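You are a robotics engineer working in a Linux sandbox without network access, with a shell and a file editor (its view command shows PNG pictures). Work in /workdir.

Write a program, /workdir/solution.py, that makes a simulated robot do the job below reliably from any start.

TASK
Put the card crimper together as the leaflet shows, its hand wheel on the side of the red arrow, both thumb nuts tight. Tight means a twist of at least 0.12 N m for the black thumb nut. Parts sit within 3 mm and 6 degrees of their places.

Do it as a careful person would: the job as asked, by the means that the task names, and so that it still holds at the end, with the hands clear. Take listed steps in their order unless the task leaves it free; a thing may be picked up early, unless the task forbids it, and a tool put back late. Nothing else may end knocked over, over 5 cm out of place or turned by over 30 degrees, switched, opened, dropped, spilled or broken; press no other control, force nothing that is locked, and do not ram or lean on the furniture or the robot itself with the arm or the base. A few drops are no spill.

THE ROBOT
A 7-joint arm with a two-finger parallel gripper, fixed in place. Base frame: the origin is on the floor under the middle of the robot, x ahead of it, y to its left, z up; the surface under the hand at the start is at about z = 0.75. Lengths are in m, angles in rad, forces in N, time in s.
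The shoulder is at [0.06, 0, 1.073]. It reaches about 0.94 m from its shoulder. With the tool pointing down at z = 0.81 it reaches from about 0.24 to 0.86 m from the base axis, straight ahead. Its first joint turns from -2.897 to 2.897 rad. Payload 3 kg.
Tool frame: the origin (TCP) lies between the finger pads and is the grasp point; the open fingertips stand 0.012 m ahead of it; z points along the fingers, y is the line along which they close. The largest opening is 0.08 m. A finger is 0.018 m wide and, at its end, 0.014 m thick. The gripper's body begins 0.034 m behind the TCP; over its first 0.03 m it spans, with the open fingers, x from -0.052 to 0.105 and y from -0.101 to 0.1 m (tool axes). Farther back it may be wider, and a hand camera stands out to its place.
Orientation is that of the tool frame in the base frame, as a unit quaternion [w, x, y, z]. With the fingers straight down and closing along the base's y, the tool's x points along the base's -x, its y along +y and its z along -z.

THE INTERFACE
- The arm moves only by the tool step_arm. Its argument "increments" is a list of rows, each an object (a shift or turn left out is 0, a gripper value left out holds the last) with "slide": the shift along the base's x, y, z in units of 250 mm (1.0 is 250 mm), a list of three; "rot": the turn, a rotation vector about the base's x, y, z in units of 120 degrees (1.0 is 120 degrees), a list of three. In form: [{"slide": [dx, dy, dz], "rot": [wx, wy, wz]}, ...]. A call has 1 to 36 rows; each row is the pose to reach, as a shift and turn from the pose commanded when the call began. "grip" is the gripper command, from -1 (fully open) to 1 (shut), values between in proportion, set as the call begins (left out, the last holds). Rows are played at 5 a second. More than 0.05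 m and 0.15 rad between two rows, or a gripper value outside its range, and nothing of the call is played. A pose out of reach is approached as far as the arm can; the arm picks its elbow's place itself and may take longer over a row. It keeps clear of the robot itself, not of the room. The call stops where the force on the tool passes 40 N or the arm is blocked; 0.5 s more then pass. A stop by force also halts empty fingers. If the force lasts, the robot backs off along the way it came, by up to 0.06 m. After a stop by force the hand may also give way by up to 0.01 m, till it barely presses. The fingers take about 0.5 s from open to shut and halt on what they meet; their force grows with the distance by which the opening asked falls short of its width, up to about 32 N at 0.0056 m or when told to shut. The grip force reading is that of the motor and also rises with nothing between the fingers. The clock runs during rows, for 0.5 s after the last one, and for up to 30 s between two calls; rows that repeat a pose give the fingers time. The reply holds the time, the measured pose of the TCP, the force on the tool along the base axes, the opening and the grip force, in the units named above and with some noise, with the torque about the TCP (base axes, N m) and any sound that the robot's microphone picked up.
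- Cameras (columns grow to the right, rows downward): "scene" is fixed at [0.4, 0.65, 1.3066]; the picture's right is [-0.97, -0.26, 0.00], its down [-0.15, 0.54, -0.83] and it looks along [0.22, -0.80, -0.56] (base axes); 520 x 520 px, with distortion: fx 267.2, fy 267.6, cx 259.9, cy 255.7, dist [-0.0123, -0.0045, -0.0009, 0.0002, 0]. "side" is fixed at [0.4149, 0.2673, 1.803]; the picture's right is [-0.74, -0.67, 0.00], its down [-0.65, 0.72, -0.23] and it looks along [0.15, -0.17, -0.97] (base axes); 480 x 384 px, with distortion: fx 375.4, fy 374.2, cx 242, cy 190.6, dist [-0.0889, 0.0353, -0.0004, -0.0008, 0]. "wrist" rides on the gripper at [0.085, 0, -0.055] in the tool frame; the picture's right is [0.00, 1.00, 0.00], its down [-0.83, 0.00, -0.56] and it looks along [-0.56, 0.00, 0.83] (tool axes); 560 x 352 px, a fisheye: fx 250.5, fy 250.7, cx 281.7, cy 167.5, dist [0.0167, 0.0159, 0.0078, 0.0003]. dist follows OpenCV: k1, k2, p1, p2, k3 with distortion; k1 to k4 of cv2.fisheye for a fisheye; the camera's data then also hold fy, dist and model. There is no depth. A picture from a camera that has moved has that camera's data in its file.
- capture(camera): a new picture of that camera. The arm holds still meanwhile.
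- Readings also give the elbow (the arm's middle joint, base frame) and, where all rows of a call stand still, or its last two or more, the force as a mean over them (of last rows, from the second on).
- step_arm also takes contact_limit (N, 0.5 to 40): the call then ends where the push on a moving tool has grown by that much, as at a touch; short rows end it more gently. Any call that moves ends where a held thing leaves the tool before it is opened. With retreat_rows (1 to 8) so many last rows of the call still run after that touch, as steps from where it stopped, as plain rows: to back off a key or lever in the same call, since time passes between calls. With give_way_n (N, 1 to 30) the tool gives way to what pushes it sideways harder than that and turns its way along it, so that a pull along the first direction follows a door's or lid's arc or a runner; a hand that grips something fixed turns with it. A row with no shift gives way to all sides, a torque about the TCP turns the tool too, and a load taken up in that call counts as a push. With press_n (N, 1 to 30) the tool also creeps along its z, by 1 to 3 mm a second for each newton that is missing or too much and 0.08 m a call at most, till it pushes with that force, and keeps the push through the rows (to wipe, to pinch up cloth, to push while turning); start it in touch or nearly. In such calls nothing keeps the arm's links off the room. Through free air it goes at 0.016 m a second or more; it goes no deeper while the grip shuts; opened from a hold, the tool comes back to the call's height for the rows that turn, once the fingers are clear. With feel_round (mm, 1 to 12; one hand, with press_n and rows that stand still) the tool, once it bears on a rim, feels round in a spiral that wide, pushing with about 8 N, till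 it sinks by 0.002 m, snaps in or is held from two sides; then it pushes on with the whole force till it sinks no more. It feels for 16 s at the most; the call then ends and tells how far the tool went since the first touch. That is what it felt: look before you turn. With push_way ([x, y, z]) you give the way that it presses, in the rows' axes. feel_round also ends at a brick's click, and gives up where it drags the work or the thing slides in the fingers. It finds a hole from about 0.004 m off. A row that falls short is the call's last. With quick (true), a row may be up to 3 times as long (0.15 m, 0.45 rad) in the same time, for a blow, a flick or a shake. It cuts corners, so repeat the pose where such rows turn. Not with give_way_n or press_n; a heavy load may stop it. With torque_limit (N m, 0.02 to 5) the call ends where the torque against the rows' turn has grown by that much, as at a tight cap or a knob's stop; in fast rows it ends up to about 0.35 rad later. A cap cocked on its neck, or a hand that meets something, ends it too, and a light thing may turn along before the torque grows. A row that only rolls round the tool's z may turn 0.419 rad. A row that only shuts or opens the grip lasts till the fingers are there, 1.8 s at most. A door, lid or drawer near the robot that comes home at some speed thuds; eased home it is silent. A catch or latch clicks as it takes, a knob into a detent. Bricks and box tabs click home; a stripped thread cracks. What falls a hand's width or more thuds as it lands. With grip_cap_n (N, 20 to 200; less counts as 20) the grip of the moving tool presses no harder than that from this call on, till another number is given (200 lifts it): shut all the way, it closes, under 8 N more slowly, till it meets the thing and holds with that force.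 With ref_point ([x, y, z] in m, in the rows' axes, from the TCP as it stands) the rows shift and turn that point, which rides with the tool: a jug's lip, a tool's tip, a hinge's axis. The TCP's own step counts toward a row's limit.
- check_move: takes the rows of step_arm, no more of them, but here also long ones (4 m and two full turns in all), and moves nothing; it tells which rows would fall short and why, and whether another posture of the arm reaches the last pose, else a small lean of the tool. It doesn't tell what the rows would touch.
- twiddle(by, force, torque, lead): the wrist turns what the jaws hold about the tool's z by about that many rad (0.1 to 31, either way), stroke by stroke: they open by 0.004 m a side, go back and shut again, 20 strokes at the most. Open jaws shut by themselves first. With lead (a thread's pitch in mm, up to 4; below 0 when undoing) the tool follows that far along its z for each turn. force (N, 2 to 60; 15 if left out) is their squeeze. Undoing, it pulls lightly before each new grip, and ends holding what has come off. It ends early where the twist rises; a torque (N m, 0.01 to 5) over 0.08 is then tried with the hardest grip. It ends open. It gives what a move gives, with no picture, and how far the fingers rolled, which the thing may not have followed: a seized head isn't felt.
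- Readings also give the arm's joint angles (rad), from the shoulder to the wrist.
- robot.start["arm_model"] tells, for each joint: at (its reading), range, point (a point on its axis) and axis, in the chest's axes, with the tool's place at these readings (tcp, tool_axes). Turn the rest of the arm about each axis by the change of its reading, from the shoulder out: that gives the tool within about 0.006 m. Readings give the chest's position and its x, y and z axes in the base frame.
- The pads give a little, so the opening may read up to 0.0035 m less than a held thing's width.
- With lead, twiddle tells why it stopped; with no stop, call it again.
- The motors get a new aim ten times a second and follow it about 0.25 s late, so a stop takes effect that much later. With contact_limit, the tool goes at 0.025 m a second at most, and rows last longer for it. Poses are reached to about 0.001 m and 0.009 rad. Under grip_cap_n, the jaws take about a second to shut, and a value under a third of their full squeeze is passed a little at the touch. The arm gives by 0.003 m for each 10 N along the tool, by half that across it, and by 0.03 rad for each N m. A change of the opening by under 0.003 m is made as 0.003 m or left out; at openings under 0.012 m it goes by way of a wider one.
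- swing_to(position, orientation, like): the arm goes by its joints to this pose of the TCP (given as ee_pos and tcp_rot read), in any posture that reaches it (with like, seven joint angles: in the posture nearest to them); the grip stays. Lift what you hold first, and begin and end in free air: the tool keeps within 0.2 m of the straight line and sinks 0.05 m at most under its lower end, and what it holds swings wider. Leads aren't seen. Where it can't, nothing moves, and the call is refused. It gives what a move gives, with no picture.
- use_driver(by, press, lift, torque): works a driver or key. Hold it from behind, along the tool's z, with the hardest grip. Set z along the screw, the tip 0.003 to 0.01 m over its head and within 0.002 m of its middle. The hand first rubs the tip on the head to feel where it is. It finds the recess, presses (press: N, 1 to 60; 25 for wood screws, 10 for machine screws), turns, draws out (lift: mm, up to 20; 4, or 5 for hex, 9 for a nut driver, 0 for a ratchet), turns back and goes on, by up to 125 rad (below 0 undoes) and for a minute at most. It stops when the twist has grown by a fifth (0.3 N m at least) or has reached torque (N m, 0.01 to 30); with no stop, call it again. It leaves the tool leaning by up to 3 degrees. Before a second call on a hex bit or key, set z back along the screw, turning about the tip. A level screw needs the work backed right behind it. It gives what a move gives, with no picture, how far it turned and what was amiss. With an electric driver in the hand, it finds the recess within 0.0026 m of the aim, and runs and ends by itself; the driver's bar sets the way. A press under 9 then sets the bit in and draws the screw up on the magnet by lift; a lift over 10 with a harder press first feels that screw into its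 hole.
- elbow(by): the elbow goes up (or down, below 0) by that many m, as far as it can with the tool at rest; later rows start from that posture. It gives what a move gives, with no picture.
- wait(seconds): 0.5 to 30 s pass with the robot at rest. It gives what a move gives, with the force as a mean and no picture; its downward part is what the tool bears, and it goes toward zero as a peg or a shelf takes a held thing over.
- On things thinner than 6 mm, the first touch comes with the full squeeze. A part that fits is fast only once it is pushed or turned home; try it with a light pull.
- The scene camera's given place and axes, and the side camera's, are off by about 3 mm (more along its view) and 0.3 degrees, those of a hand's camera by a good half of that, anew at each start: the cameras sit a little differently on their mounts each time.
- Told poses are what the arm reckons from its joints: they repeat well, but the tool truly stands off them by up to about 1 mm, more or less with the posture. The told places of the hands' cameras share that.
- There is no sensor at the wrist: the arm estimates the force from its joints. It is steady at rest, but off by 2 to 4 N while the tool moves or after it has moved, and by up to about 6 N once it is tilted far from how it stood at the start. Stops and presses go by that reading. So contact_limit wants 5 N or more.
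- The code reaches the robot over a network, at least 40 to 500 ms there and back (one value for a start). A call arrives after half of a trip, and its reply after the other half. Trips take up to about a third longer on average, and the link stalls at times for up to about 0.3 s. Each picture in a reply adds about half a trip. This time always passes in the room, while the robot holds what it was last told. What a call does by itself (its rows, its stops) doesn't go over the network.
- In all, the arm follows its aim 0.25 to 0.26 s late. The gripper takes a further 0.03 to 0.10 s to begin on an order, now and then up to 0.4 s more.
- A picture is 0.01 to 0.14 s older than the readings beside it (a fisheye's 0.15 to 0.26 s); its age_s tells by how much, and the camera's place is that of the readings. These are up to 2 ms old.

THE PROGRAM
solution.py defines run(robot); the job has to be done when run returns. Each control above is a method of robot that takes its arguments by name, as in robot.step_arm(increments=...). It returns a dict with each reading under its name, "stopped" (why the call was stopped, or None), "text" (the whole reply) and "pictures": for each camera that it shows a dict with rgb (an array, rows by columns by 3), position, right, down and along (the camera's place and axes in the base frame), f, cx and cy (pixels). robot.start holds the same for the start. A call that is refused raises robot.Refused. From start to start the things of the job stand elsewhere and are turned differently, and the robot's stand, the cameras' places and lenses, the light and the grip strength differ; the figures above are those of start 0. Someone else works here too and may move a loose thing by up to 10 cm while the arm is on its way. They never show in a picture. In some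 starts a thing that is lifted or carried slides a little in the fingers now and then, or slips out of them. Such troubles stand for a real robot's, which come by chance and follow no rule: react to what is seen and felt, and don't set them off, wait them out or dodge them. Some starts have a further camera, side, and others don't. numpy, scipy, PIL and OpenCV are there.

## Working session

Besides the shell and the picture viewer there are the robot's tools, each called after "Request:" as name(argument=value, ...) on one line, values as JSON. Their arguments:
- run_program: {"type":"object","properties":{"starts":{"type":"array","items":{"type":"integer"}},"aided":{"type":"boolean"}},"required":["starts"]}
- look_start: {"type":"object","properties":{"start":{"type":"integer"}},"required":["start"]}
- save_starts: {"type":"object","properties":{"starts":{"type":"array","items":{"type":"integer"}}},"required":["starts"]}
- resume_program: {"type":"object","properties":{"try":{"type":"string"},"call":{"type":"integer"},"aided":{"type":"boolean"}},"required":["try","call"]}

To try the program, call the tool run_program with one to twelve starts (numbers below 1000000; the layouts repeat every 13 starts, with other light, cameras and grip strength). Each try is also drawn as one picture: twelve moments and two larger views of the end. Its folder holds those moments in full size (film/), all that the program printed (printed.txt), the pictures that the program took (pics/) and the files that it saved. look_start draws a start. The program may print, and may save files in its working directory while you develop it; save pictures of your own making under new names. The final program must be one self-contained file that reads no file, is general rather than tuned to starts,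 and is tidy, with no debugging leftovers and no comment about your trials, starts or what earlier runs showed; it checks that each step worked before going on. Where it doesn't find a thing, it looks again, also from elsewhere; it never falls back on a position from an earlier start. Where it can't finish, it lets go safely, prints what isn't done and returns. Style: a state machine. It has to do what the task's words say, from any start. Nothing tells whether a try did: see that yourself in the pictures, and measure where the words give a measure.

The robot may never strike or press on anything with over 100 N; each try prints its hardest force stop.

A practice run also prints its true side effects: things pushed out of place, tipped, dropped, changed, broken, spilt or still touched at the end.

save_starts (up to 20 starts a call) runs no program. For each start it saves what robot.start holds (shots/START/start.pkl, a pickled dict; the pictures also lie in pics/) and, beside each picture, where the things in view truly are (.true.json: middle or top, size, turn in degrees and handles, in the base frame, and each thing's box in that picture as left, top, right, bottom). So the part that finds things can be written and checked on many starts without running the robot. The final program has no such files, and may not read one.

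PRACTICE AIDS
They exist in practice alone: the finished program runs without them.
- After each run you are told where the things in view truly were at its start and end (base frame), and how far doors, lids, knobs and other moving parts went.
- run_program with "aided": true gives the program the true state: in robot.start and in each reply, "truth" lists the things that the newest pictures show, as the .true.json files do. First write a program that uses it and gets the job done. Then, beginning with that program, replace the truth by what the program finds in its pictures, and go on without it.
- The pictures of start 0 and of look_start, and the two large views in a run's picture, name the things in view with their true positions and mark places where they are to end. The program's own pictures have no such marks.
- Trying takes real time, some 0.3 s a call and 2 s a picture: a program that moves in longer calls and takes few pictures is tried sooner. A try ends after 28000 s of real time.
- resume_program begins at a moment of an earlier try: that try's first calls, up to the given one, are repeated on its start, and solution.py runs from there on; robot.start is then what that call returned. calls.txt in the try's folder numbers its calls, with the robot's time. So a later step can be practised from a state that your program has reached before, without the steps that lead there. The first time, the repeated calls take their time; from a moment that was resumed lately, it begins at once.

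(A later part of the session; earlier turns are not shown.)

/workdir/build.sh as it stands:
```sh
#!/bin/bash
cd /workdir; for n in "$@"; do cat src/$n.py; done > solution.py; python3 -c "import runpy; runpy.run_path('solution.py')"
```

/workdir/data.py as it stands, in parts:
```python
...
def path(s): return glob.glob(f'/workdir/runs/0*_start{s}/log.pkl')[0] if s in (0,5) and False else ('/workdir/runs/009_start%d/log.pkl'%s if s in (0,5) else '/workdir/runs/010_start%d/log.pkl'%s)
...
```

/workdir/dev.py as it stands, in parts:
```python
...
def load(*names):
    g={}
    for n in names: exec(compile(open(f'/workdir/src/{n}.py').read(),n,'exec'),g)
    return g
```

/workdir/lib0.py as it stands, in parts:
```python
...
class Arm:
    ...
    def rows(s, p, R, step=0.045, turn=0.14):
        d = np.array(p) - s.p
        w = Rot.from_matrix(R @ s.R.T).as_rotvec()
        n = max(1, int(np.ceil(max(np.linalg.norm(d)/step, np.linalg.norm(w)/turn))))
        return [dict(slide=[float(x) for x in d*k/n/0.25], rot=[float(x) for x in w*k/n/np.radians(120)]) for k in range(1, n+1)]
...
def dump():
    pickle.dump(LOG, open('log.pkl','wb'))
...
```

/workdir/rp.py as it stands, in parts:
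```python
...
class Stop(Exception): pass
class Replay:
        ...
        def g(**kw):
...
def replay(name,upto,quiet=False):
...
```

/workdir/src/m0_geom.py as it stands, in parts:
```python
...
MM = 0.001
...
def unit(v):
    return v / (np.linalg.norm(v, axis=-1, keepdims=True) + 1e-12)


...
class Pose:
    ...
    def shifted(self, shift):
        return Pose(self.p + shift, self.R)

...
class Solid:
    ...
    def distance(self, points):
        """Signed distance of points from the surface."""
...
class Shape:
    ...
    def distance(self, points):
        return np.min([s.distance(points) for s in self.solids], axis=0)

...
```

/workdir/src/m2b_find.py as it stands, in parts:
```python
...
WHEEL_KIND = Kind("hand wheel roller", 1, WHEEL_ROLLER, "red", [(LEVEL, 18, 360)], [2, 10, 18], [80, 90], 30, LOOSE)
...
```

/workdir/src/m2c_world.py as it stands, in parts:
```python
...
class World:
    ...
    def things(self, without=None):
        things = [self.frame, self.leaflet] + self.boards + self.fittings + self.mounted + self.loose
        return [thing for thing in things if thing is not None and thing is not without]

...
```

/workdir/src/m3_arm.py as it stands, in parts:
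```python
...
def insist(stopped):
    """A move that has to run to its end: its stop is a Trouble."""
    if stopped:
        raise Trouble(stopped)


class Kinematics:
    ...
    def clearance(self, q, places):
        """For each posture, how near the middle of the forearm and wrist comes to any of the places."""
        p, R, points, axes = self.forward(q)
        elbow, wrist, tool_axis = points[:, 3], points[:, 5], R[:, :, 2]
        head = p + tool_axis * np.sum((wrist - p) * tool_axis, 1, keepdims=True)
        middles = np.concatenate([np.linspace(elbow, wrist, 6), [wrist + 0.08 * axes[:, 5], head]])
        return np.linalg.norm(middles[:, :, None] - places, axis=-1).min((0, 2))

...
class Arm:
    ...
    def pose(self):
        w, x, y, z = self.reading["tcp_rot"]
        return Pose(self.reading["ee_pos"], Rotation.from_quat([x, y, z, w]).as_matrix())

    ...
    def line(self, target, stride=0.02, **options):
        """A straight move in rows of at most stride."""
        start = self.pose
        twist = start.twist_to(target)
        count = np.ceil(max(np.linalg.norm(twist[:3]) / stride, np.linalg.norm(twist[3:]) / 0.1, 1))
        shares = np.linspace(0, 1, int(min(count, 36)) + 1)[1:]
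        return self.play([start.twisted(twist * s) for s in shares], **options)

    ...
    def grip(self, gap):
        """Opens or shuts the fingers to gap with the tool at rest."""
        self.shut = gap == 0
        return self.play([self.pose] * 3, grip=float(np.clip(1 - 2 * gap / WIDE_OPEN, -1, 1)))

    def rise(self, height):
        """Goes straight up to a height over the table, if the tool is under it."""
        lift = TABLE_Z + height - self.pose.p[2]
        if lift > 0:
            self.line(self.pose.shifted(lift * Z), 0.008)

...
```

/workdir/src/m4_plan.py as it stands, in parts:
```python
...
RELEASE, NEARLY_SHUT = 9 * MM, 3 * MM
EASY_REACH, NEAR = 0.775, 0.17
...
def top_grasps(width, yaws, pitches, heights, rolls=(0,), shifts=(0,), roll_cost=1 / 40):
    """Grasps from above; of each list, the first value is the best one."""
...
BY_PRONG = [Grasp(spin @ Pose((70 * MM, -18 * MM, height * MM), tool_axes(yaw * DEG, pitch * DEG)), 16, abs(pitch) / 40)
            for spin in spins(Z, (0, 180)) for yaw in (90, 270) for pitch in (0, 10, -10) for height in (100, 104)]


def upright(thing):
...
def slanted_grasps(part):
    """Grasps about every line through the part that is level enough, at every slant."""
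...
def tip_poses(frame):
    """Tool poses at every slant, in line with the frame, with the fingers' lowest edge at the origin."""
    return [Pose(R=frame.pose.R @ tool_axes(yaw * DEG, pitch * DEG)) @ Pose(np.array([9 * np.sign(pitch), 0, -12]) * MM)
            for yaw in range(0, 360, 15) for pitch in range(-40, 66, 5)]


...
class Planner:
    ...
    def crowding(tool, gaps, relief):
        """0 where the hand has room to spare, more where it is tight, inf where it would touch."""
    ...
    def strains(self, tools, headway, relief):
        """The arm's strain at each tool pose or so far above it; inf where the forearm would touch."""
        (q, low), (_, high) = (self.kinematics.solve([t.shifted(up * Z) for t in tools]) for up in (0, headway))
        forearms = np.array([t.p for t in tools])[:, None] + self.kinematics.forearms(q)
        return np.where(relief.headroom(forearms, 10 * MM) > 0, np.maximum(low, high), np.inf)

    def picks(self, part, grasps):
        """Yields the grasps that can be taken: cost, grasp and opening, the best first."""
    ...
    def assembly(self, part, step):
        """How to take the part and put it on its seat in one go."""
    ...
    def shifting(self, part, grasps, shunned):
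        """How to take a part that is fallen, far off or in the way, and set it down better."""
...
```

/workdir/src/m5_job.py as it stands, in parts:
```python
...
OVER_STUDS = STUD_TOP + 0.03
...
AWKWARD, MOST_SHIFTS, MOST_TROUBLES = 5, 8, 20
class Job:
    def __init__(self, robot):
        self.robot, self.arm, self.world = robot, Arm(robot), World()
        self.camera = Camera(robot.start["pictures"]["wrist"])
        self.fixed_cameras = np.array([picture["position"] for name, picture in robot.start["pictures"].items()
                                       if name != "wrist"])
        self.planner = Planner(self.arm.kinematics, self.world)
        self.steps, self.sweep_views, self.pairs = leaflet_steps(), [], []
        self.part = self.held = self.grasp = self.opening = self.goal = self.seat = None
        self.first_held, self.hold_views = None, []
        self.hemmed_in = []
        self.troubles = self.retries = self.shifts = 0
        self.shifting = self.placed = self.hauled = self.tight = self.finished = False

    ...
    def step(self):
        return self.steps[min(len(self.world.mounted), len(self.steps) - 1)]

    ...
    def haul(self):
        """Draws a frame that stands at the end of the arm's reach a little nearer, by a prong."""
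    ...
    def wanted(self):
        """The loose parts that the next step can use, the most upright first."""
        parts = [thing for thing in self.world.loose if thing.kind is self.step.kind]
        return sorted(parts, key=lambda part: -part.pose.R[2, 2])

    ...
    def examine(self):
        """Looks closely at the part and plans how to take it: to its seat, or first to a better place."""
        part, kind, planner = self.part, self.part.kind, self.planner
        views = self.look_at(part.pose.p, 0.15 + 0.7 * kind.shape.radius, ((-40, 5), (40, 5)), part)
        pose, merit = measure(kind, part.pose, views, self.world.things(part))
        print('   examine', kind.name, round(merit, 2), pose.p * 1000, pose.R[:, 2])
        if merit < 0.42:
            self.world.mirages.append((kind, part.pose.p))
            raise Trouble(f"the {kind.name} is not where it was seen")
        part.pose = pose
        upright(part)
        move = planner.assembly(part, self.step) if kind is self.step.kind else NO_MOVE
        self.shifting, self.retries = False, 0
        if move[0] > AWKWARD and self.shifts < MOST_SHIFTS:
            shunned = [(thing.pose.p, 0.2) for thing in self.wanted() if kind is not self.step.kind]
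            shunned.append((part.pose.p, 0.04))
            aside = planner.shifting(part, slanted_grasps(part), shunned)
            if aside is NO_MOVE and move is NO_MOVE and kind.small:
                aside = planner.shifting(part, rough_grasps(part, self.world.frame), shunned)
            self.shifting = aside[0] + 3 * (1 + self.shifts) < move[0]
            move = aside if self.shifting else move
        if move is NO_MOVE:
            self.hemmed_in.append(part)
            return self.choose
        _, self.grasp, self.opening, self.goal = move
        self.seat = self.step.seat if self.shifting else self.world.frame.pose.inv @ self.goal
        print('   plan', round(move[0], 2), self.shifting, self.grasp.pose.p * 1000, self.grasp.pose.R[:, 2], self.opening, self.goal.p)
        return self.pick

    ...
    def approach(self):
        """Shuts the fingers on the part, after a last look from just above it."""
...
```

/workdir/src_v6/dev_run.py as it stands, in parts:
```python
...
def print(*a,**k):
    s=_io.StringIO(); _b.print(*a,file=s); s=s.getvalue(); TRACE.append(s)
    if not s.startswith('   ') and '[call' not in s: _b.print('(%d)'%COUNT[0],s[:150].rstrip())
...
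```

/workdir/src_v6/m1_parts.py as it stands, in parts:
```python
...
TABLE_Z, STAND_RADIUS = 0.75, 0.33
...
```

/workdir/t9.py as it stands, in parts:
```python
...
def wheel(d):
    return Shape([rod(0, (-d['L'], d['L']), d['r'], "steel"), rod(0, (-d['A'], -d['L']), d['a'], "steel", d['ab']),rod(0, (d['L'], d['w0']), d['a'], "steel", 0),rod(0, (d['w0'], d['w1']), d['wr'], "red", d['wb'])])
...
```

View /tmp/ins.png

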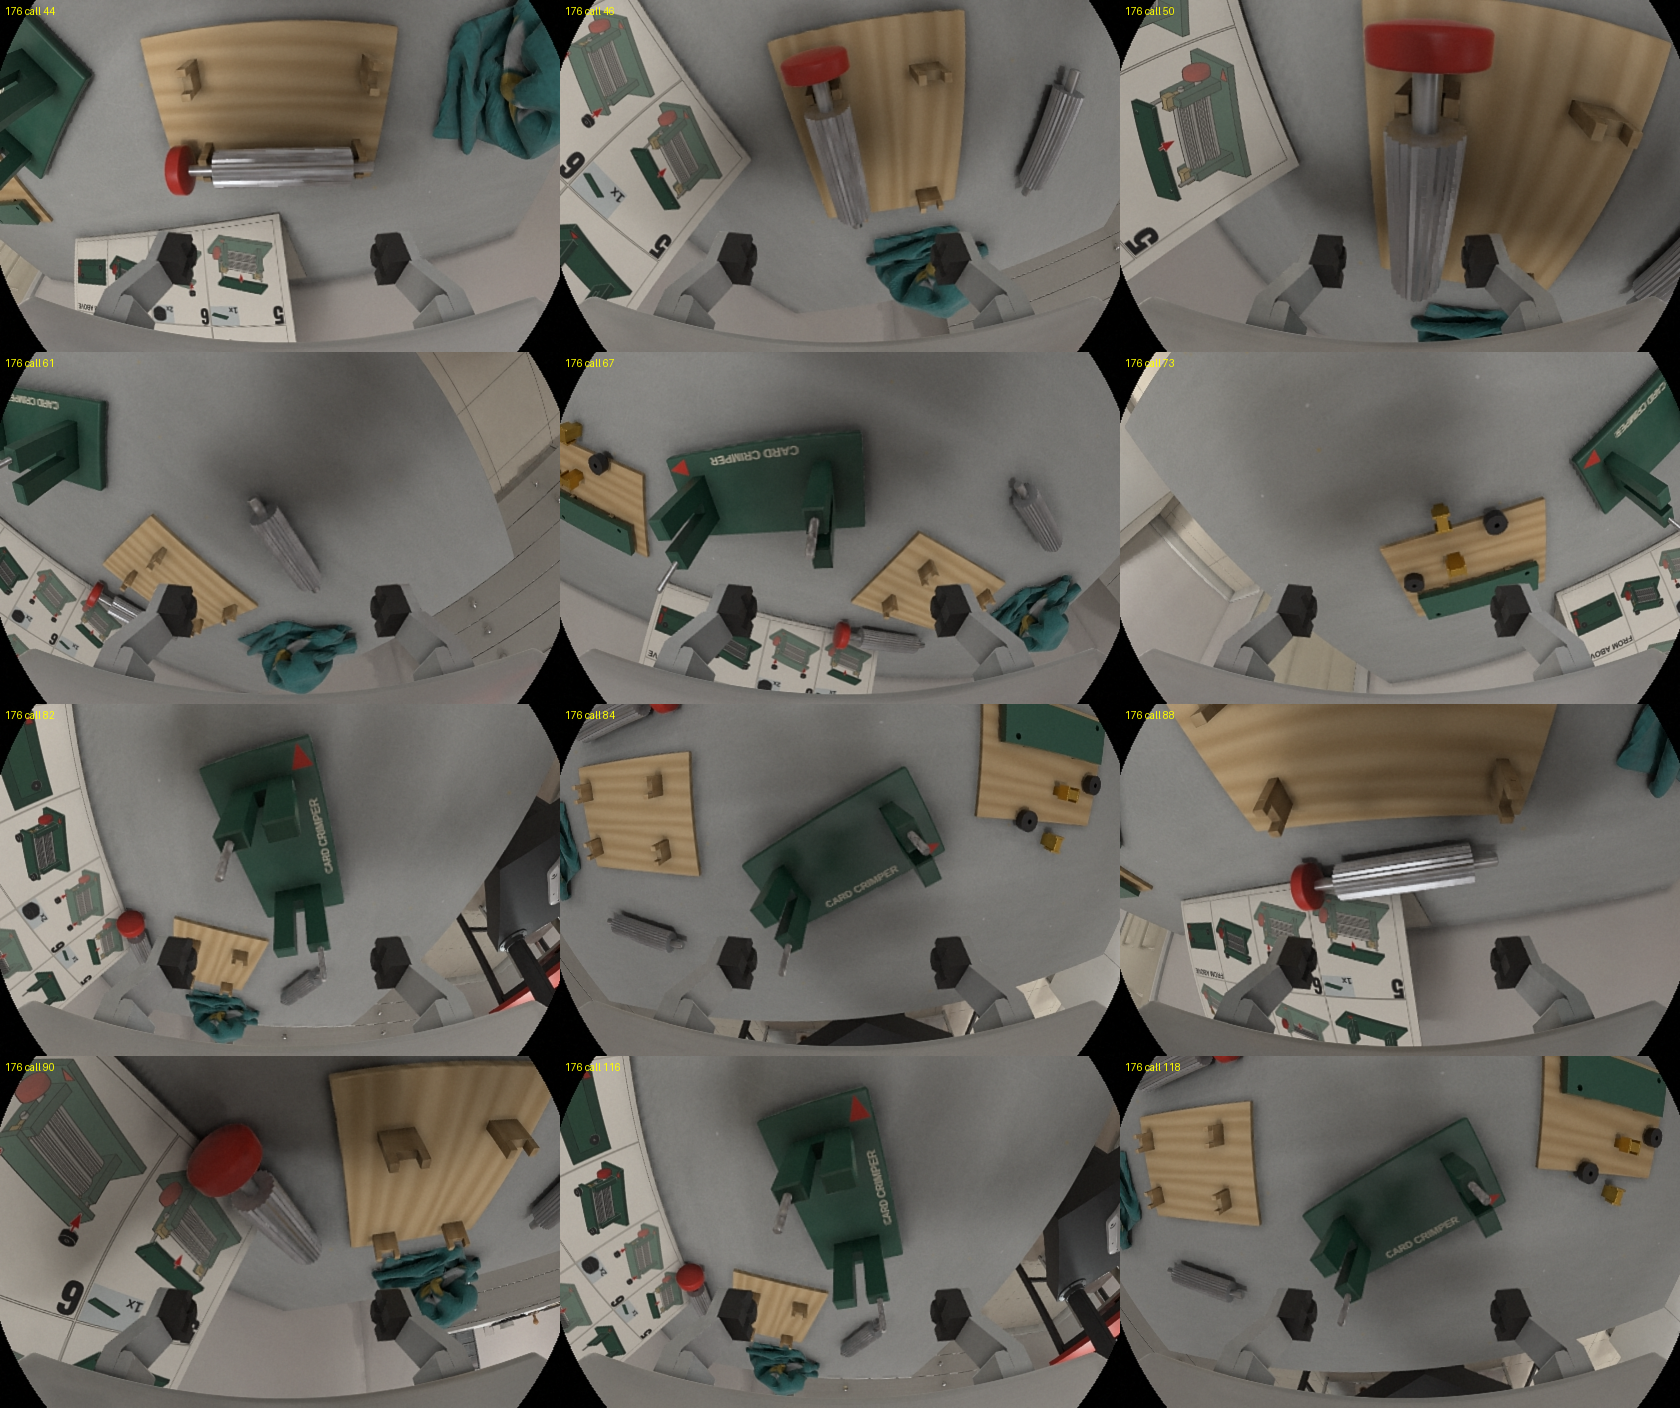

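```bash
cd /workdir && sed -n 50,75p runs/029_start176/trace.txt | cut -c1-200; grep -n "examine hand" runs/029_start176/trace.txt | head -5; python3 - <<'EOF'
import pickle,glob,re,numpy as np
# weight of the wheel roller: still readings while held
for d in sorted(glob.glob('runs/028_start*'))[:9]:
    L=pickle.load(open(d+'/log.pkl','rb')); T=open(d+'/trace.txt').read()
    n=int(re.search(r'^ALIGN \[call (\d+)',T,re.M).group(1))
    print(d,[ (L['calls'][k][2]['wrist_force'][2]) for k in range(n-5,n+6) if isinstance(L['calls'][k][2],dict) and 'wrist_force' in L['calls'][k][2]])
EOF
ls *.py | head -60
```

```text
CHOOSE [call 84, t 162, cpu 40] 
EXAMINE [call 84, t 162, cpu 40] 
   examine hand wheel roller 0.72 [401.04 830.48 769.4 ] [-0.02  0.04  1.  ]
CHOOSE [call 90, t 195, cpu 44] 
DRAG [call 90, t 195, cpu 44] 
drag: the hand has no room to take the hand wheel roller
RECOVER [call 90, t 195, cpu 46] 
OVERVIEW [call 92, t 206, cpu 46] 
   frame 0.84 True [-0.18 -0.19 -0.23 -0.78  2.43 -1.01]
CALIBRATE [call 109, t 229, cpu 47] 
   found 0.86443454 0.8794597119023576 mount [ 0.92 -0.38  0.07 -1.4  -0.43  3.  ]
    bridge 0.8 [721.3  369.69 770.67]
    hand wheel roller 0.65 [401.99 830.66 768.78]
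    plain roller 0.6 [115.5  664.03 766.84]
    brass block 0.58 [621.75 262.1  763.23]
    brass block 0.8 [677.24 305.28 771.48]
    thumb nut 0.89 [606.95 325.31 765.5 ]
    thumb nut 0.82 [729.09 268.97 765.29]
    board 0.64 [293.52 743.9  749.44]
    board 0.69 [691.07 345.29 749.48]
   fittings [0.16 0.68 0.12 0.13]
   fittings [0.08 0.12 0.06 1.69]
HAUL [call 118, t 248, cpu 60] 
CHOOSE [call 118, t 248, cpu 60] 
EXAMINE [call 118, t 248, cpu 60] 
   examine hand wheel roller 0.7 [400.75 830.36 769.67] [-0.1  -0.02  1.  ]
20:   examine hand wheel roller 0.69 [322.12 774.38 784.93] [0.1  0.07 0.99]
52:   examine hand wheel roller 0.72 [401.04 830.48 769.4 ] [-0.02  0.04  1.  ]
75:   examine hand wheel roller 0.7 [400.75 830.36 769.67] [-0.1  -0.02  1.  ]
105:   examine hand wheel roller 0.73 [400.58 830.62 769.54] [-0.05  0.02  1.  ]
128:   examine hand wheel roller 0.73 [400.98 830.37 769.61] [-0.01  0.05  1.  ]
runs/028_start103 [-1.4, -1.4, -1.6, -4.8, -5.0, 1.1, 1.3, 1.3, -4.0, -4.0]
runs/028_start111 [-1.2, -0.8, -0.8, -5.5, -5.5, -4.9, -3.9, -5.0]
runs/028_start130 [0.1, 0.2, -0.1, -4.0, -4.3, -4.7, -3.7, -3.6]
runs/028_start141 [-0.3, 0.6, 1.3, -4.0, -4.8, -4.2, -4.6, -4.2]
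runs/028_start157 [0.5, 0.4, 0.2, -5.9, -4.0, -4.7, -3.6, -4.1]
runs/028_start163 [-0.5, -0.6, -0.3, -5.1, -3.5, -4.9, -4.8, -2.9]
runs/028_start173 [0.4, 0.5, 0.5, -3.8, -4.6, -5.9, -3.0, -4.8]
runs/028_start175 [-0.2, 0.3, 0.1, -3.1, -3.3, -4.2, -3.2, -2.8]
runs/028_start5 [1.3, -0.3, -0.2, -4.2, -4.7, -4.5, -2.6, -3.3]
arc_t.py
bench.py
camclear.py
data.py
dev.py
drop.py
dv.py
final_v6.py
fit2.py
fit3.py
fit4.py
fitdims.py
geo.py
lg.py
lib0.py
lv.py
mkworlds.py
mont.py
mv.py
rp.py
solution.py
st.py
t1.py
t10.py
t11.py
t12.py
t13.py
t14.py
t15.py
t16.py
t17.py
t18.py
t19.py
t2.py
t20.py
t21.py
t22.py
t23.py
t24.py
t25.py
t26.py
t27.py
t28.py
t29.py
t3.py
t30.py
t31.py
t32.py
t33.py
t34.py
t35.py
t36.py
t37.py
t38.py
t39.py
t4.py
t40.py
t41.py
t42.py
t43.py
```

```bash
cd /workdir && python3 - <<'EOF'
import glob,re,numpy as np,os
n=0; rows=[]
for d in sorted(glob.glob('runs/0[12]*_start*')):
    if not os.path.exists(d+'/trace.txt'): continue
    T=open(d+'/trace.txt').read()
    if 'FORCED' in T or 'SWEEP [call 0' not in T: continue
    n+=1; last=None; pend=None
    for l in T.splitlines():
        m=re.match(r'   examine (.*?) ([\d.]+) \[\s*(\S+)\s+(\S+)\s+([\d.]+)\s*\]',l)
        if m:
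            p=np.array([float(m.group(k)) for k in (3,4,5)])
            if pend and m.group(1)==pend[0] and 'roller' in pend[0] and float(m.group(2))>0.42:
                rows.append((d[5:],pend[0],pend[2],np.hypot(pend[1][0]-60,pend[1][1]),np.hypot(p[0]-60,p[1]),np.linalg.norm((p-pend[1])[:2]))); pend=None
            last=(m.group(1),p)
        if re.match(r'(pick|align|set_down|insert): .*(slipped out|left the tool)',l) and last: pend=(last[0],last[1],l.split(':')[0])
print(n,'runs',len(rows),'roller slips')
for r in rows: print('%-14s %-18s %-9s r %.0f -> %.0f  moved %.0f'%r)
EOF
```

```text
89 runs 5 roller slips
019_start103   plain roller       align     r 613 -> 615  moved 39
025_start143   plain roller       pick      r 663 -> 666  moved 3
026_start160   hand wheel roller  pick      r 769 -> 771  moved 2
028_start103   hand wheel roller  align     r 818 -> 652  moved 184
029_start176   hand wheel roller  align     r 818 -> 898  moved 97
```

```bash
cd /workdir && cp -r src src_v7 && cat rp.py | head -40; grep -n "def drag" -A32 src/m4_plan.py; grep -n "def choose" -A32 src/m5_job.py; cat src/dev_drag.py; ls src; head -30 src/dev_resume.py 2>/dev/null
```

```text
from dev import *
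import builtins
G=load('m0_geom','m1_parts','m2_vision','m2b_find','m2c_world','m3_arm','m4_plan','m5_job'); globals().update(G)
np.set_printoptions(precision=3,suppress=True,linewidth=200,legacy='1.25')
from dv import draw
from lg import unpack
class Stop(Exception): pass
class Replay:
    class Refused(Exception): pass
    def __init__(s,name,upto):
        s.d=pickle.load(open(f'/workdir/runs/{name}/log.pkl','rb')); s.start=unpack(s.d['start']); s.n=0; s.upto=upto
    def __getattr__(s,name):
        def g(**kw):
            if s.n>=s.upto: raise Stop()
            C=s.d['calls']
            if name=='capture':
                while C[s.n][0]!='capture':
                    s.n+=1
                    if not isinstance(C[s.n-1][2],str): s.job.arm.reading=C[s.n-1][2]
            elif C[s.n][0]=='capture': return s.job.arm.reading
            s.n+=1; r=C[s.n-1][2]
            if isinstance(r,str): raise s.Refused(r)
            return unpack(r)
        return g
def replay(name,upto,quiet=False):
    r=Replay(name,upto); J=Job(r); r.job=J; J.V={}
    G['STATE']=lambda j,s: None if quiet else builtins.print(s.__name__.upper(),r.n)
    G['print']=(lambda *a,**k:None) if quiet else builtins.print
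    def look():
        rep=r.capture(camera='wrist'); p=rep['pictures']['wrist']
        v=View(J.camera,p,J.arm.pose.p,J.arm.gap); v.raw=p['rgb']; v.n=r.n; v.truth=rep.get('truth'); J.V[r.n]=v; return v
    J.look=look
    try: J.run()
    except Stop: pass
    G['print']=builtins.print
    return J
def reliefpic(rel,tools=(),scale=1):
    im=cv2.applyColorMap(np.clip((rel.height-0.75)*255/0.12,0,255).astype(np.uint8),cv2.COLORMAP_TURBO)
    for pts in tools:
        for i,j in rel.cells(pts): im[i,j]=255
280:    def drag(self, part):
281-        """A tool pose with the fingertips on a hemmed-in part, and a free shift to more room; or None."""
282-        world, frame = self.world, self.world.frame
283-        relief, skin = world.relief(part.pose.p, part), part.pose @ part.shape.skin
284-        top = part.pose @ part.shape.solids[0].mid * [1, 1, 0] + skin[:, 2].max() * Z
285-        tools = [tip.shifted(top) for tip in tip_poses(frame)]
286-        costs = (self.strains(tools, 0.05, relief)
287-                 + [1 + t.R[2, 2] + self.crowding(t, [NEARLY_SHUT], relief) for t in tools])
288-        tools = [tools[k] for k in np.argsort(costs) if np.isfinite(costs[k])]
289-
290-        def cramp(shift):
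291-            return sum(min(relief.top(top + shift, r) - TABLE_Z, 0.1) for r in (0.03, 0.05, 0.07, 0.09, 0.11))
292-
293-        shifts = [frame.pose.R @ (spin @ X) * length
294-                  for spin in spins(Z, range(0, 360, 15)) for length in (0.04, 0.07, 0.1, 0.13)]
295-        for shift in sorted(shifts, key=lambda shift: cramp(shift) + 0.5 * np.linalg.norm(shift)):
296-            way = np.linspace(0, shift, 2 + int(np.linalg.norm(shift) / 0.012))[1:]
297-            if cramp(shift) > cramp(0) - 0.02 or np.linalg.norm(top + shift - frame.pose.p) > NEAR:
298-                continue
299-            if any(t.shape.distance(t.pose.inv @ (skin + way[:, None] + 3 * MM * Z)).min() < -1 * MM
300-                   for t in world.things(part)):
301-                continue
302-            for tool in tools:
303-                stages = [tool.shifted(step) for step in way[::-1]]
304-                if (all(np.isfinite(self.crowding(stage, [NEARLY_SHUT], relief)) for stage in stages)
305-                        and np.isfinite(self.strains(stages, 0.05, relief)).all()):
306-                    return tool, shift
307-        return None
308-
309-    def haul(self):
310-        """A short, free shift that brings the frame's far stud well within reach; None if it is there."""
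311-        frame, hub = self.world.frame, self.kinematics.shoulder
312-        studs = frame.pose @ [stud_place(side) for side in SIDES]
163:    def choose(self):
164-        """Chooses the next part or, if the hand has no room to take any, one that is in the way."""
165-        wanted, name = self.wanted(), self.step.kind.name
166-        if not wanted:
167-            raise Trouble(f"no {name} is to be seen")
168-        gaps = {thing: min(thing.shape.distance(thing.pose.inv @ part.pose @ part.shape.skin).min() for part in wanted)
169-                for thing in self.world.loose if thing not in wanted}
170-        neighbours = [thing for thing in sorted(gaps, key=gaps.get) if gaps[thing] < 0.1]
171-        self.part = next((thing for thing in wanted + neighbours if thing not in self.hemmed_in), None)
172-        return self.examine if self.part else self.drag
173-
174-    def drag(self):
175-        """Draws a part that can't be taken out of its tight place, with the fingertips on its top."""
176-        arm, name = self.arm, self.step.kind.name
177-        plan = self.shifts < MOST_SHIFTS and next(filter(None, map(self.planner.drag, self.wanted())), None)
178-        if not plan:
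179-            raise Trouble(f"the hand has no room to take the {name}")
180-        tool, shift = plan
181-        self.shifts += 1
182-        arm.grip(NEARLY_SHUT)
183-        self.travel(tool.shifted(8 * MM * Z))
184-        if not arm.line(tool.shifted(-5 * MM * Z), 1 * MM, contact_limit=6):
185-            raise Trouble(f"the fingers do not meet the {name}")
186-        print('   drag', shift * 1000, tool.twist_to(arm.pose) * 1000, tool.R[:, 2], arm.force)
187-        arm.play([arm.pose.shifted(step - 2 * MM * Z) for step in np.linspace(0, shift, 30)])
188-        print('   dragged', arm.force)
189-        arm.rise(OVER_STUDS)
190-        return self.overview
191-
192-    def examine(self):
193-        """Looks closely at the part and plans how to take it: to its seat, or first to a better place."""
194-        part, kind, planner = self.part, self.part.kind, self.planner
195-        views = self.look_at(part.pose.p, 0.15 + 0.7 * kind.shape.radius, ((-40, 5), (40, 5)), part)


_examine=Job.examine
DRAGGED=set()
def examine(self):
    nxt=_examine(self)
    k=len(self.world.mounted)
    if k in DROP['done'] and k not in DRAGGED and self.part.kind is self.step.kind and self.part.kind not in ROLLERS and self.troubles:
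        if np.linalg.norm((self.part.pose.p-self.world.frame.pose.p)[:2])<0.13 and self.planner.drag(self.part):
            DRAGGED.add(k)
            print('FORCED DRAG',self.part.kind.name,(self.world.frame.pose.inv@self.part.pose.p*1000).round(),self.part.pose.R[:,2])
            part=self.part; self.wanted=lambda: [part]
            try: return self.drag()
            finally: del self.wanted
    return nxt
Job.examine=examine
dev_collect.py
dev_collect2.py
dev_drag.py
dev_drop.py
dev_log.py
dev_low.py
dev_run.py
dev_swing.py
m0_geom.py
m1_parts.py
m2_vision.py
m2b_find.py
m2c_world.py
m3_arm.py
m4_plan.py
m5_job.py
```

```bash
cd /workdir && python3 - <<'EOF'
def sub(f,a,b):
    s=open(f).read(); assert s.count(a)==1,(f,a); open(f,'w').write(s.replace(a,b))
s=open('src/m4_plan.py').read()
a=s.index('    def drag(self, part):'); b=s.index('    def haul(self):')
s=s[:a]+'''    def slide(self, part, tools, gap, along):
        """One of the tool poses with a free shift over the table that takes the part to more room or
        within easier reach; or None. The ways that are tried fan out from the direction along."""
        world = self.world
        relief, skin = world.relief(part.pose.p, part), part.pose @ part.shape.skin
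        middle, row = part.pose @ part.shape.solids[0].mid, [thing.pose.p for thing in [world.frame] + world.boards]

        def cramp(shift):
            beyond = max(np.hypot(*(middle + shift - self.kinematics.shoulder)[:2]) - EASY_REACH, 0)
            return 2 * beyond + sum(min(relief.top(middle + shift, r) - TABLE_Z, 0.1)
                                    for r in (0.03, 0.05, 0.07, 0.09, 0.11))

        def gaps(way):
            moved = skin + way[:, None] + 3 * MM * Z
            return np.array([thing.shape.distance(thing.pose.inv @ moved).min() for thing in world.things(part)])

        least = np.minimum(gaps(np.zeros((1, 3))), 0) - 1 * MM
        shifts = [spin @ unit(along * [1, 1, 0]) * length
                  for spin in spins(Z, range(0, 360, 15)) for length in (0.04, 0.07, 0.1, 0.13)]
        for shift in sorted(shifts, key=lambda shift: cramp(shift) + 0.5 * np.linalg.norm(shift)):
            way = np.linspace(0, shift, 2 + int(np.linalg.norm(shift) / 0.012))[1:]
            if cramp(shift) > cramp(0) - 0.02 or np.linalg.norm(middle + shift - row, axis=1).min() > NEAR:
                continue
            for tool in tools if np.all(gaps(way) > least) else ():
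                stages = [tool.shifted(step) for step in way[::-1]]
                if (all(np.isfinite(self.crowding(stage, [gap], relief)) for stage in stages)
                        and np.isfinite(self.strains(stages, 0.05, relief)).all()):
                    return tool, shift
        return None

    def drag(self, part):
        """A tool pose with the fingertips on a hemmed-in part, and a free shift to more room; or None."""
        frame, relief = self.world.frame, self.world.relief(part.pose.p, part)
        top = part.pose @ part.shape.solids[0].mid * [1, 1, 0] + (part.pose @ part.shape.skin)[:, 2].max() * Z
        tools = [tip.shifted(top) for tip in tip_poses(frame)]
        costs = (self.strains(tools, 0.05, relief)
                 + [1 + t.R[2, 2] + self.crowding(t, [NEARLY_SHUT], relief) for t in tools])
        tools = [tools[k] for k in np.argsort(costs) if np.isfinite(costs[k])]
        return self.slide(part, tools, NEARLY_SHUT, frame.pose.R[:, 0])

    def tow(self, roller):
        """A grasp of the roller's wheel, the opening for it and a free shift to a better place; or None."""
        for _, grasp, opening in itertools.islice(self.picks(roller, BY_WHEEL), 6):
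            plan = self.slide(roller, [roller.pose @ grasp.pose], grasp.width, roller.pose.R[:, 0])
            if plan:
                return grasp, opening, plan[1]
        return None

'''+s[b:]
open('src/m4_plan.py','w').write(s)
sub('src/m4_plan.py','''            for spin in spins(Z, (0, 180)) for yaw in (90, 270) for pitch in (0, 10, -10) for height in (100, 104)]
''','''            for spin in spins(Z, (0, 180)) for yaw in (90, 270) for pitch in (0, 10, -10) for height in (100, 104)]
BY_WHEEL = top_grasps(14, (90, 270), (0,), (21, 24), range(-60, 61, 10), (97,), 1 / 100)
''')
sub('src/m5_job.py','''        return self.examine if self.part else self.drag

''','''        return self.examine if self.part else self.tow if self.step.kind is WHEEL_KIND else self.drag

    def tow(self):
        """Draws a hand wheel roller that can't be lifted from where it lies over the table, by its wheel."""
        arm, self.part = self.arm, self.wanted()[0]
        plan = self.shifts < MOST_SHIFTS and self.planner.tow(self.part)
        if not plan:
            return self.drag
        self.grasp, self.opening, shift = plan
        self.shifts += 1
        print('   tow', shift * 1000, self.grasp.pose.p * 1000, (self.part.pose @ self.grasp.pose).R[:, 2])
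        self.approach()
        insist(arm.line(arm.pose.shifted(shift), 4 * MM))
        arm.grip(self.opening)
        arm.rise(OVER_STUDS)
        return self.overview

''')
EOF
cat > tow_t.py <<'EOF'
from rp import *
import time
_arc=Job.free_arc
Job.free_arc=lambda self,middle,ends,radius,pitch: _arc(self,middle,ends,radius,pitch) if middle==0 else (*ends,0.19)
Job.tow=Job.drag=lambda self: (_ for _ in ()).throw(Stop())
J=replay('029_start176',91,True)
r=J.wanted()[0]; print(r.pose.p, J.world.leaflet.pose.p)
pickle.dump([(t.kind and t.kind.name,t.pose.p,t.pose.R) for t in J.world.things()],open('/tmp/w176.pkl','wb'))
for k in range(4):
    t=time.time()
    print('picks',[(round(c,2),(r.pose@g.pose).R[:,2],o) for c,g,o in itertools.islice(J.planner.picks(r,BY_WHEEL),4)])
    p=J.planner.tow(r); print('tow',p and (p[0].pose.p*1000,p[1],p[2]),time.time()-t)
    if not p: break
    r.pose=r.pose.shifted(p[2]); print(r.pose.p, 'assembly',J.planner.assembly(r,J.step)[0],'shifting',J.planner.shifting(r,slanted_grasps(r),[(r.pose.p,0.04)])[0])
EOF
OMP_NUM_THREADS=1 python3 tow_t.py
```

```text
Traceback (most recent call last):
  File "/workdir/tow_t.py", line 7, in <module>
    r=J.wanted()[0]; print(r.pose.p, J.world.leaflet.pose.p)
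      ~~~~~~~~~~^^^
IndexError: list index out of range
```

```bash
cd /workdir && sed -i "s/J=replay('029_start176',91,True)/J=replay('029_start176',91,False)/" tow_t.py && OMP_NUM_THREADS=1 python3 tow_t.py 2>&1 | head -60; sed -n 1,60p runs/029_start176/calls.txt | tr '\n' ';'
```

```text
SWEEP 0
sweep: operands could not be broadcast together with shapes (8,61,1,3) (0,) 
RECOVER 1
SWEEP 2
sweep: operands could not be broadcast together with shapes (8,61,1,3) (0,) 
RECOVER 2
SWEEP 2
sweep: operands could not be broadcast together with shapes (8,61,1,3) (0,) 
RECOVER 2
SWEEP 2
sweep: operands could not be broadcast together with shapes (8,61,1,3) (0,) 
RECOVER 2
SWEEP 2
sweep: operands could not be broadcast together with shapes (8,61,1,3) (0,) 
RECOVER 2
SWEEP 2
sweep: operands could not be broadcast together with shapes (8,61,1,3) (0,) 
RECOVER 2
SWEEP 2
sweep: operands could not be broadcast together with shapes (8,61,1,3) (0,) 
RECOVER 2
SWEEP 2
sweep: operands could not be broadcast together with shapes (8,61,1,3) (0,) 
RECOVER 2
SWEEP 2
sweep: operands could not be broadcast together with shapes (8,61,1,3) (0,) 
RECOVER 2
SWEEP 2
sweep: operands could not be broadcast together with shapes (8,61,1,3) (0,) 
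RECOVER 2
SWEEP 2
sweep: operands could not be broadcast together with shapes (8,61,1,3) (0,) 
RECOVER 2
SWEEP 2
sweep: operands could not be broadcast together with shapes (8,61,1,3) (0,) 
RECOVER 2
SWEEP 2
sweep: operands could not be broadcast together with shapes (8,61,1,3) (0,) 
RECOVER 2
SWEEP 2
sweep: operands could not be broadcast together with shapes (8,61,1,3) (0,) 
RECOVER 2
SWEEP 2
sweep: operands could not be broadcast together with shapes (8,61,1,3) (0,) 
RECOVER 2
SWEEP 2
sweep: operands could not be broadcast together with shapes (8,61,1,3) (0,) 
RECOVER 2
SWEEP 2
sweep: operands could not be broadcast together with shapes (8,61,1,3) (0,) 
RECOVER 2
SWEEP 2
sweep: operands could not be broadcast together with shapes (8,61,1,3) (0,) 
RECOVER 2
SWEEP 2
sweep: operands could not be broadcast together with shapes (8,61,1,3) (0,) 
RECOVER 2
SWEEP 2
sweep: operands could not be broadcast together with shapes (8,61,1,3) (0,) 
RECOVER 2
1 1.4 s step_arm;2 5.7 s step_arm;3 6.1 s capture;4 9.4 s step_arm;5 9.7 s capture;6 12.8 s step_arm;7 13.1 s capture;8 16.1 s step_arm;9 16.4 s capture;10 19.5 s step_arm;11 19.8 s capture;12 22.9 s step_arm;13 23.2 s capture;14 25.6 s swing_to;15 28.2 s step_arm;16 30.5 s step_arm;17 30.8 s capture;18 32.8 s step_arm;19 33.1 s capture;20 35.6 s step_arm;21 35.9 s capture;22 38.0 s step_arm;23 38.3 s capture;24 40.7 s step_arm;25 41.0 s capture;26 43.1 s step_arm;27 43.4 s capture;28 46.0 s step_arm;29 46.4 s capture;30 48.3 s step_arm;31 48.7 s capture;32 50.8 s step_arm;33 54.3 s step_arm;34 54.7 s capture;35 58.9 s step_arm;36 59.2 s capture;37 63.5 s step_arm;38 63.9 s capture;39 67.7 s step_arm;40 68.0 s capture;41 83.8 s step_arm;42 89.6 s step_arm;43 91.5 s step_arm;44 91.8 s capture;45 95.7 s step_arm;46 96.0 s capture;47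 100.0 s step_arm;48 102.1 s step_arm;49 103.4 s step_arm;50 103.7 s capture;51 105.3 s step_arm;52 108.0 s step_arm;53 109.6 s step_arm;54 111.7 s step_arm;55 113.1 s step_arm;56 114.9 s wait;57 116.5 s step_arm;58 120.4 s step_arm;59 122.0 s step_arm;60 125.0 s step_arm;
```

```bash
cd /workdir && python3 - <<'EOF'
def sub(f,a,b):
    s=open(f).read(); assert s.count(a)==1,(f,a); open(f,'w').write(s.replace(a,b))
sub('src/m5_job.py','''                                       if name != "wrist"])
''','''                                       if name != "wrist"]).reshape(-1, 3)
''')
sub('src/m3_arm.py','axis=-1).min((0, 2))','axis=-1).min((0, 2), initial=np.inf)')
EOF
sed -i "s/91,False)/91,True)/" tow_t.py; OMP_NUM_THREADS=1 python3 tow_t.py 2>&1 | tail -30
```

```text
Traceback (most recent call last):
  File "/workdir/tow_t.py", line 6, in <module>
    J=replay('029_start176',91,True)
  File "/workdir/rp.py", line 33, in replay
    try: J.run()
         ~~~~~^^
  File "m5_job", line 35, in run
  File "m5_job", line 260, in pick
  File "m5_job", line 253, in approach
AttributeError: 'Arm' object has no attribute 'force'
```

```bash
cd /workdir && sed -i 's/^_arc=Job.free_arc/Arm.force=property(lambda s: np.array(s.reading["wrist_force"]))\n_arc=Job.free_arc/' tow_t.py; OMP_NUM_THREADS=1 python3 tow_t.py 2>&1 | tail -30
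```

```text
[0.401 0.83  0.769] [0.563 0.68  0.75 ]
picks [(7.31, array([ 0.407,  0.294, -0.865]), 0.03), (7.39, array([ 0.407,  0.294, -0.865]), 0.03), (7.71, array([ 0.407,  0.294, -0.865]), 0.03), (7.79, array([ 0.407,  0.294, -0.865]), 0.03)]
tow (array([ 97.   , -10.5  ,  18.187]), 0.03, array([ 0.013, -0.069,  0.   ])) 2.6297121047973633
[0.414 0.762 0.769] assembly inf shifting 6.584374252281804
picks [(6.98, array([ 0.161,  0.078, -0.984]), 0.03), (6.98, array([ 0.161,  0.078, -0.984]), 0.03), (7.08, array([ 0.161,  0.078, -0.984]), 0.03), (7.08, array([ 0.161,  0.078, -0.984]), 0.03)]
tow (array([97.   , -3.647, 20.681]), 0.03, array([ 0.03 , -0.063,  0.   ])) 2.5517499446868896
[0.443 0.698 0.769] assembly 2.3254955618665414 shifting 0.750760359329093
picks [(6.77, array([ 0.029, -0.034, -0.999]), 0.024), (6.77, array([ 0.029, -0.034, -0.999]), 0.024), (6.97, array([ 0.029, -0.034, -0.999]), 0.03), (6.97, array([ 0.029, -0.034, -0.999]), 0.03)]
tow (array([97.,  0., 21.]), 0.024, array([ 0.03 , -0.063,  0.   ])) 2.2381327152252197
[0.473 0.635 0.769] assembly 1.7349975441402834 shifting 0.0006064181824660435
picks [(6.77, array([ 0.029, -0.034, -0.999]), 0.024), (6.77, array([ 0.029, -0.034, -0.999]), 0.024), (6.97, array([ 0.029, -0.034, -0.999]), 0.03), (6.97, array([ 0.029, -0.034, -0.999]), 0.03)]
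tow None 9.37801194190979
```

```bash
cd /workdir && python3 - <<'EOF'
import pickle
L=pickle.load(open('runs/029_start176/log.pkl','rb')); s=L['start']
open('src/dev_resume.py','w').write('''

_MODEL=%r
_run2=run
def run(robot):
    if 'arm_model' not in robot.start: robot.start['arm_model']=_MODEL
    _b.print(list(robot.start['pictures']))
    _run2(robot)
'''%(s['arm_model'],))
EOF
./build.sh m0_geom m1_parts m2_vision m2b_find m2c_world m3_arm m4_plan m5_job dev_run dev_resume; sed -n 58,63p runs/029_start176/calls.txt
```

```text
58 120.4 s step_arm
59 122.0 s step_arm
60 125.0 s step_arm
61 125.3 s capture
62 127.3 s step_arm
63 127.7 s capture
```

Request:
resume_program(try="029_start176", call=61, aided=true)

```text
start 176: the program ran to its end; ended at 2251 s after 884 calls; force stops 0; side effects: none; picture: runs/030_start176/film.png
truly, at the start (base frame, m): crimper frame middle [0.422, 0.475, 0.82], turned -21.0 degrees; hand wheel roller middle [0.329, 0.765, 0.785], turned -57.0 degrees; plain roller middle [0.116, 0.663, 0.768], turned -64.0 degrees; brass pressure block middle [0.676, 0.305, 0.773], turned -54.0 degrees; brass pressure block middle [0.622, 0.262, 0.765], turned 32.0 degrees; crimper bridge middle [0.722, 0.37, 0.771], turned -51.0 degrees; black thumb nut middle [0.607, 0.325, 0.766], turned -51.0 degrees; black thumb nut middle [0.729, 0.269, 0.766], turned 32.0 degrees; bridge board middle [0.69, 0.345, 0.758], turned -51.0 degrees
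truly, at the end (base frame, m): crimper frame middle [0.422, 0.475, 0.82], turned -21.0 degrees; hand wheel roller middle [0.41, 0.819, 0.771], turned -49.0 degrees; plain roller middle [0.116, 0.663, 0.768], turned -64.0 degrees; brass pressure block middle [0.676, 0.305, 0.773], turned -54.0 degrees; brass pressure block middle [0.622, 0.262, 0.765], turned 32.0 degrees; crimper bridge middle [0.722, 0.37, 0.771], turned -51.0 degrees; black thumb nut middle [0.607, 0.325, 0.766], turned -51.0 degrees; black thumb nut middle [0.729, 0.269, 0.766], turned 32.0 degrees; crimper leaflet middle [0.632, 0.748, 0.883], turned -45.0 degrees; roller cradle middle [0.293, 0.743, 0.769], turned -57.0 degrees; teal t-shirt middle [0.102, 0.923, 0.782], its own corners (two of the hem, then the upper outer ends) [[0.155, 0.982, 0.751], [0.109, 0.926, 0.751], [-0.002, 0.958, 0.751], [0.195, 0.908, 0.751]], the middle of its top edge [0.026, 0.88, 0.755], 20% lying open
['wrist']
(53) tow: the fingers did not shut on the hand wheel roller
(94) tow: the fingers did not shut on the hand wheel roller
(136) tow: the fingers did not shut on the hand wheel roller
(193) tow: the fingers did not shut on the hand wheel roller
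(234) tow: the fingers did not shut on the hand wheel roller
(275) tow: the fingers did not shut on the hand wheel roller
(331) tow: the fingers did not shut on the hand wheel roller
(373) tow: the fingers did not shut on the hand wheel roller
(409) drag: the hand has no room to take the hand wheel roller
(459) drag: the hand has no room to take the hand wheel roller
(494) drag: the hand has no room to take the hand wheel roller
(529) drag: the hand has no room to take the hand wheel roller
(579) drag: the hand has no room to take the hand wheel roller
(613) drag: the hand has no room to take the hand wheel roller
(647) drag: the hand has no room to take the hand wheel roller
(696) drag: the hand has no room to take the hand wheel roller
(730) drag: the hand has no room to take the hand wheel roller
(764) drag: the hand has no room to take the hand wheel roller
(813) drag: the hand has no room to take the hand wheel roller
(847) drag: the hand has no room to take the hand wheel roller
(882) drag: the hand has no room to take the hand wheel roller
(884) Not done: fitting the hand wheel roller, fitting the plain roller, fitting a brass block, fitting a brass block, fitting the bridge, fitting a thumb n
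```

```bash
cd /workdir && grep -n -A5 "^TOW" runs/030_start176/trace.txt | head -40 | cut -c1-220; python3 - <<'EOF'
import pickle,cv2,numpy as np
L=pickle.load(open('runs/030_start176/log.pkl','rb'))
for k in range(46,54):
    n,kw,r=L['calls'][k]; print(k+1,n,r['ee_pos'],r['finger_gap'],r['stopped'],r['wrist_force'])
    if n=='capture': im=cv2.imdecode(r['pictures']['wrist']['png'],1)[...,::-1]
cv2.imwrite('/tmp/a.png',cv2.resize(im,None,fx=2,fy=2))
EOF
```

```text
27:TOW [call 47, t 230, cpu 26] 
28-   tow [ 13.07 -68.77   0.  ] [ 97.   -10.5   18.19] [ 0.4   0.3  -0.87]
29-   last look 0.75 [ 0.23 -0.38 -0.11  0.77  0.66 -0.4 ]
30-   gap 0.0188 [-0.5 -2.   0.8]
31-tow: the fingers did not shut on the hand wheel roller
32-RECOVER [call 53, t 251, cpu 30] 
--
58:TOW [call 88, t 339, cpu 57] 
59-   tow [ 12.97 -68.79   0.  ] [ 97.   -10.5   18.19] [ 0.4   0.3  -0.87]
60-   last look 0.74 [ 0.71 -0.38 -0.09 -3.11 -2.69 -1.18]
61-   gap 0.0184 [-0.7 -1.3  1.5]
62-tow: the fingers did not shut on the hand wheel roller
63-RECOVER [call 94, t 360, cpu 60] 
--
89:TOW [call 130, t 455, cpu 93] 
90-   tow [ 12.59 -68.86   0.  ] [ 97.   -10.5   18.19] [ 0.41  0.29 -0.86]
91-   last look 0.77 [ 0.1  -0.29  0.03  0.79  0.78  6.31]
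92-   gap 0.0184 [-0.3 -1.6  0.7]
93-tow: the fingers did not shut on the hand wheel roller
94-RECOVER [call 136, t 475, cpu 96] 
--
121:TOW [call 187, t 593, cpu 124] 
122-   tow [ 13.11 -68.76   0.  ] [ 97.   -10.5   18.19] [ 0.4   0.3  -0.87]
123-   last look 0.75 [ 0.47  0.17 -0.17 -4.76 -4.11  0.13]
124-   gap 0.0184 [ 0.6 -0.4  0.5]
125-tow: the fingers did not shut on the hand wheel roller
126-RECOVER [call 193, t 613, cpu 126] 
--
153:TOW [call 228, t 700, cpu 152] 
154-   tow [ 12.68 -68.84   0.  ] [ 97.   -10.5   18.19] [ 0.41  0.3  -0.87]
155-   last look 0.75 [0.28 0.32 0.1  0.1  0.11 1.69]
156-   gap 0.0188 [ 0.  -2.3  0. ]
157-tow: the fingers did not shut on the hand wheel roller
158-RECOVER [call 234, t 720, cpu 155] 
--
184:TOW [call 269, t 805, cpu 179] 
185-   tow [ 12.84 -68.81   0.  ] [ 97.   -10.5   18.19] [ 0.41  0.3  -0.87]
186-   last look 0.75 [-0.15 -0.51 -0.02 -2.5  -2.1   2.82]
187-   gap 0.0188 [ 0.3 -1.5  1.1]
188-tow: the fingers did not shut on the hand wheel rollerTraceback (most recent call last):
  File "<stdin>", line 4, in <module>
KeyError: 'ee_pos'
```

View /tmp/a.png

```text
The path /tmp/a.png does not exist. Please provide a valid path.
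```

```bash
cd /workdir && python3 - <<'EOF'
import pickle,cv2,numpy as np
L=pickle.load(open('runs/030_start176/log.pkl','rb'))
ims=[]
for k in range(42,54):
    n,kw,r=L['calls'][k]; print(k+1,n,[r.get(x) for x in('ee_pos','finger_gap','stopped','wrist_force','gripper_force')])
    if n=='capture': ims.append(cv2.imdecode(r['pictures']['wrist']['png'],1)[...,::-1])
cv2.imwrite('/tmp/a.png',cv2.resize(ims[-1],None,fx=2.5,fy=2.5))
EOF
```

```text
43 step_arm [[0.3532, 0.7353, 0.8863], 0.08, None, [0.9, -1.4, -1.0], 0.0]
44 step_arm [[0.3183, 0.789, 0.8695], 0.08, None, [0.1, -2.7, 0.1], 0.0]
45 capture [None, None, None, None, None]
46 step_arm [[0.4289, 0.7423, 0.8699], 0.08, None, [1.1, -0.4, 0.1], 0.2]
47 capture [None, None, None, None, None]
48 step_arm [[0.4291, 0.7424, 0.8702], 0.0296, None, [0.7, 0.0, -0.1], 0.2]
49 step_arm [[0.4549, 0.7513, 0.8324], 0.0296, None, [0.7, -1.4, -0.7], 0.0]
50 capture [None, None, None, None, None]
51 step_arm [[0.456, 0.75, 0.8167], 0.0296, None, [0.6, -1.7, 0.2], 0.0]
52 step_arm [[0.4558, 0.7505, 0.7914], 0.0296, None, [-0.8, -2.3, 0.8], 0.1]
53 step_arm [[0.4558, 0.7505, 0.7915], 0.0188, None, [-0.5, -2.0, 0.8], 29.3]
54 wait [[0.4558, 0.7505, 0.7915], 0.0188, None, [-0.5, -1.8, 0.8], 28.8]
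```

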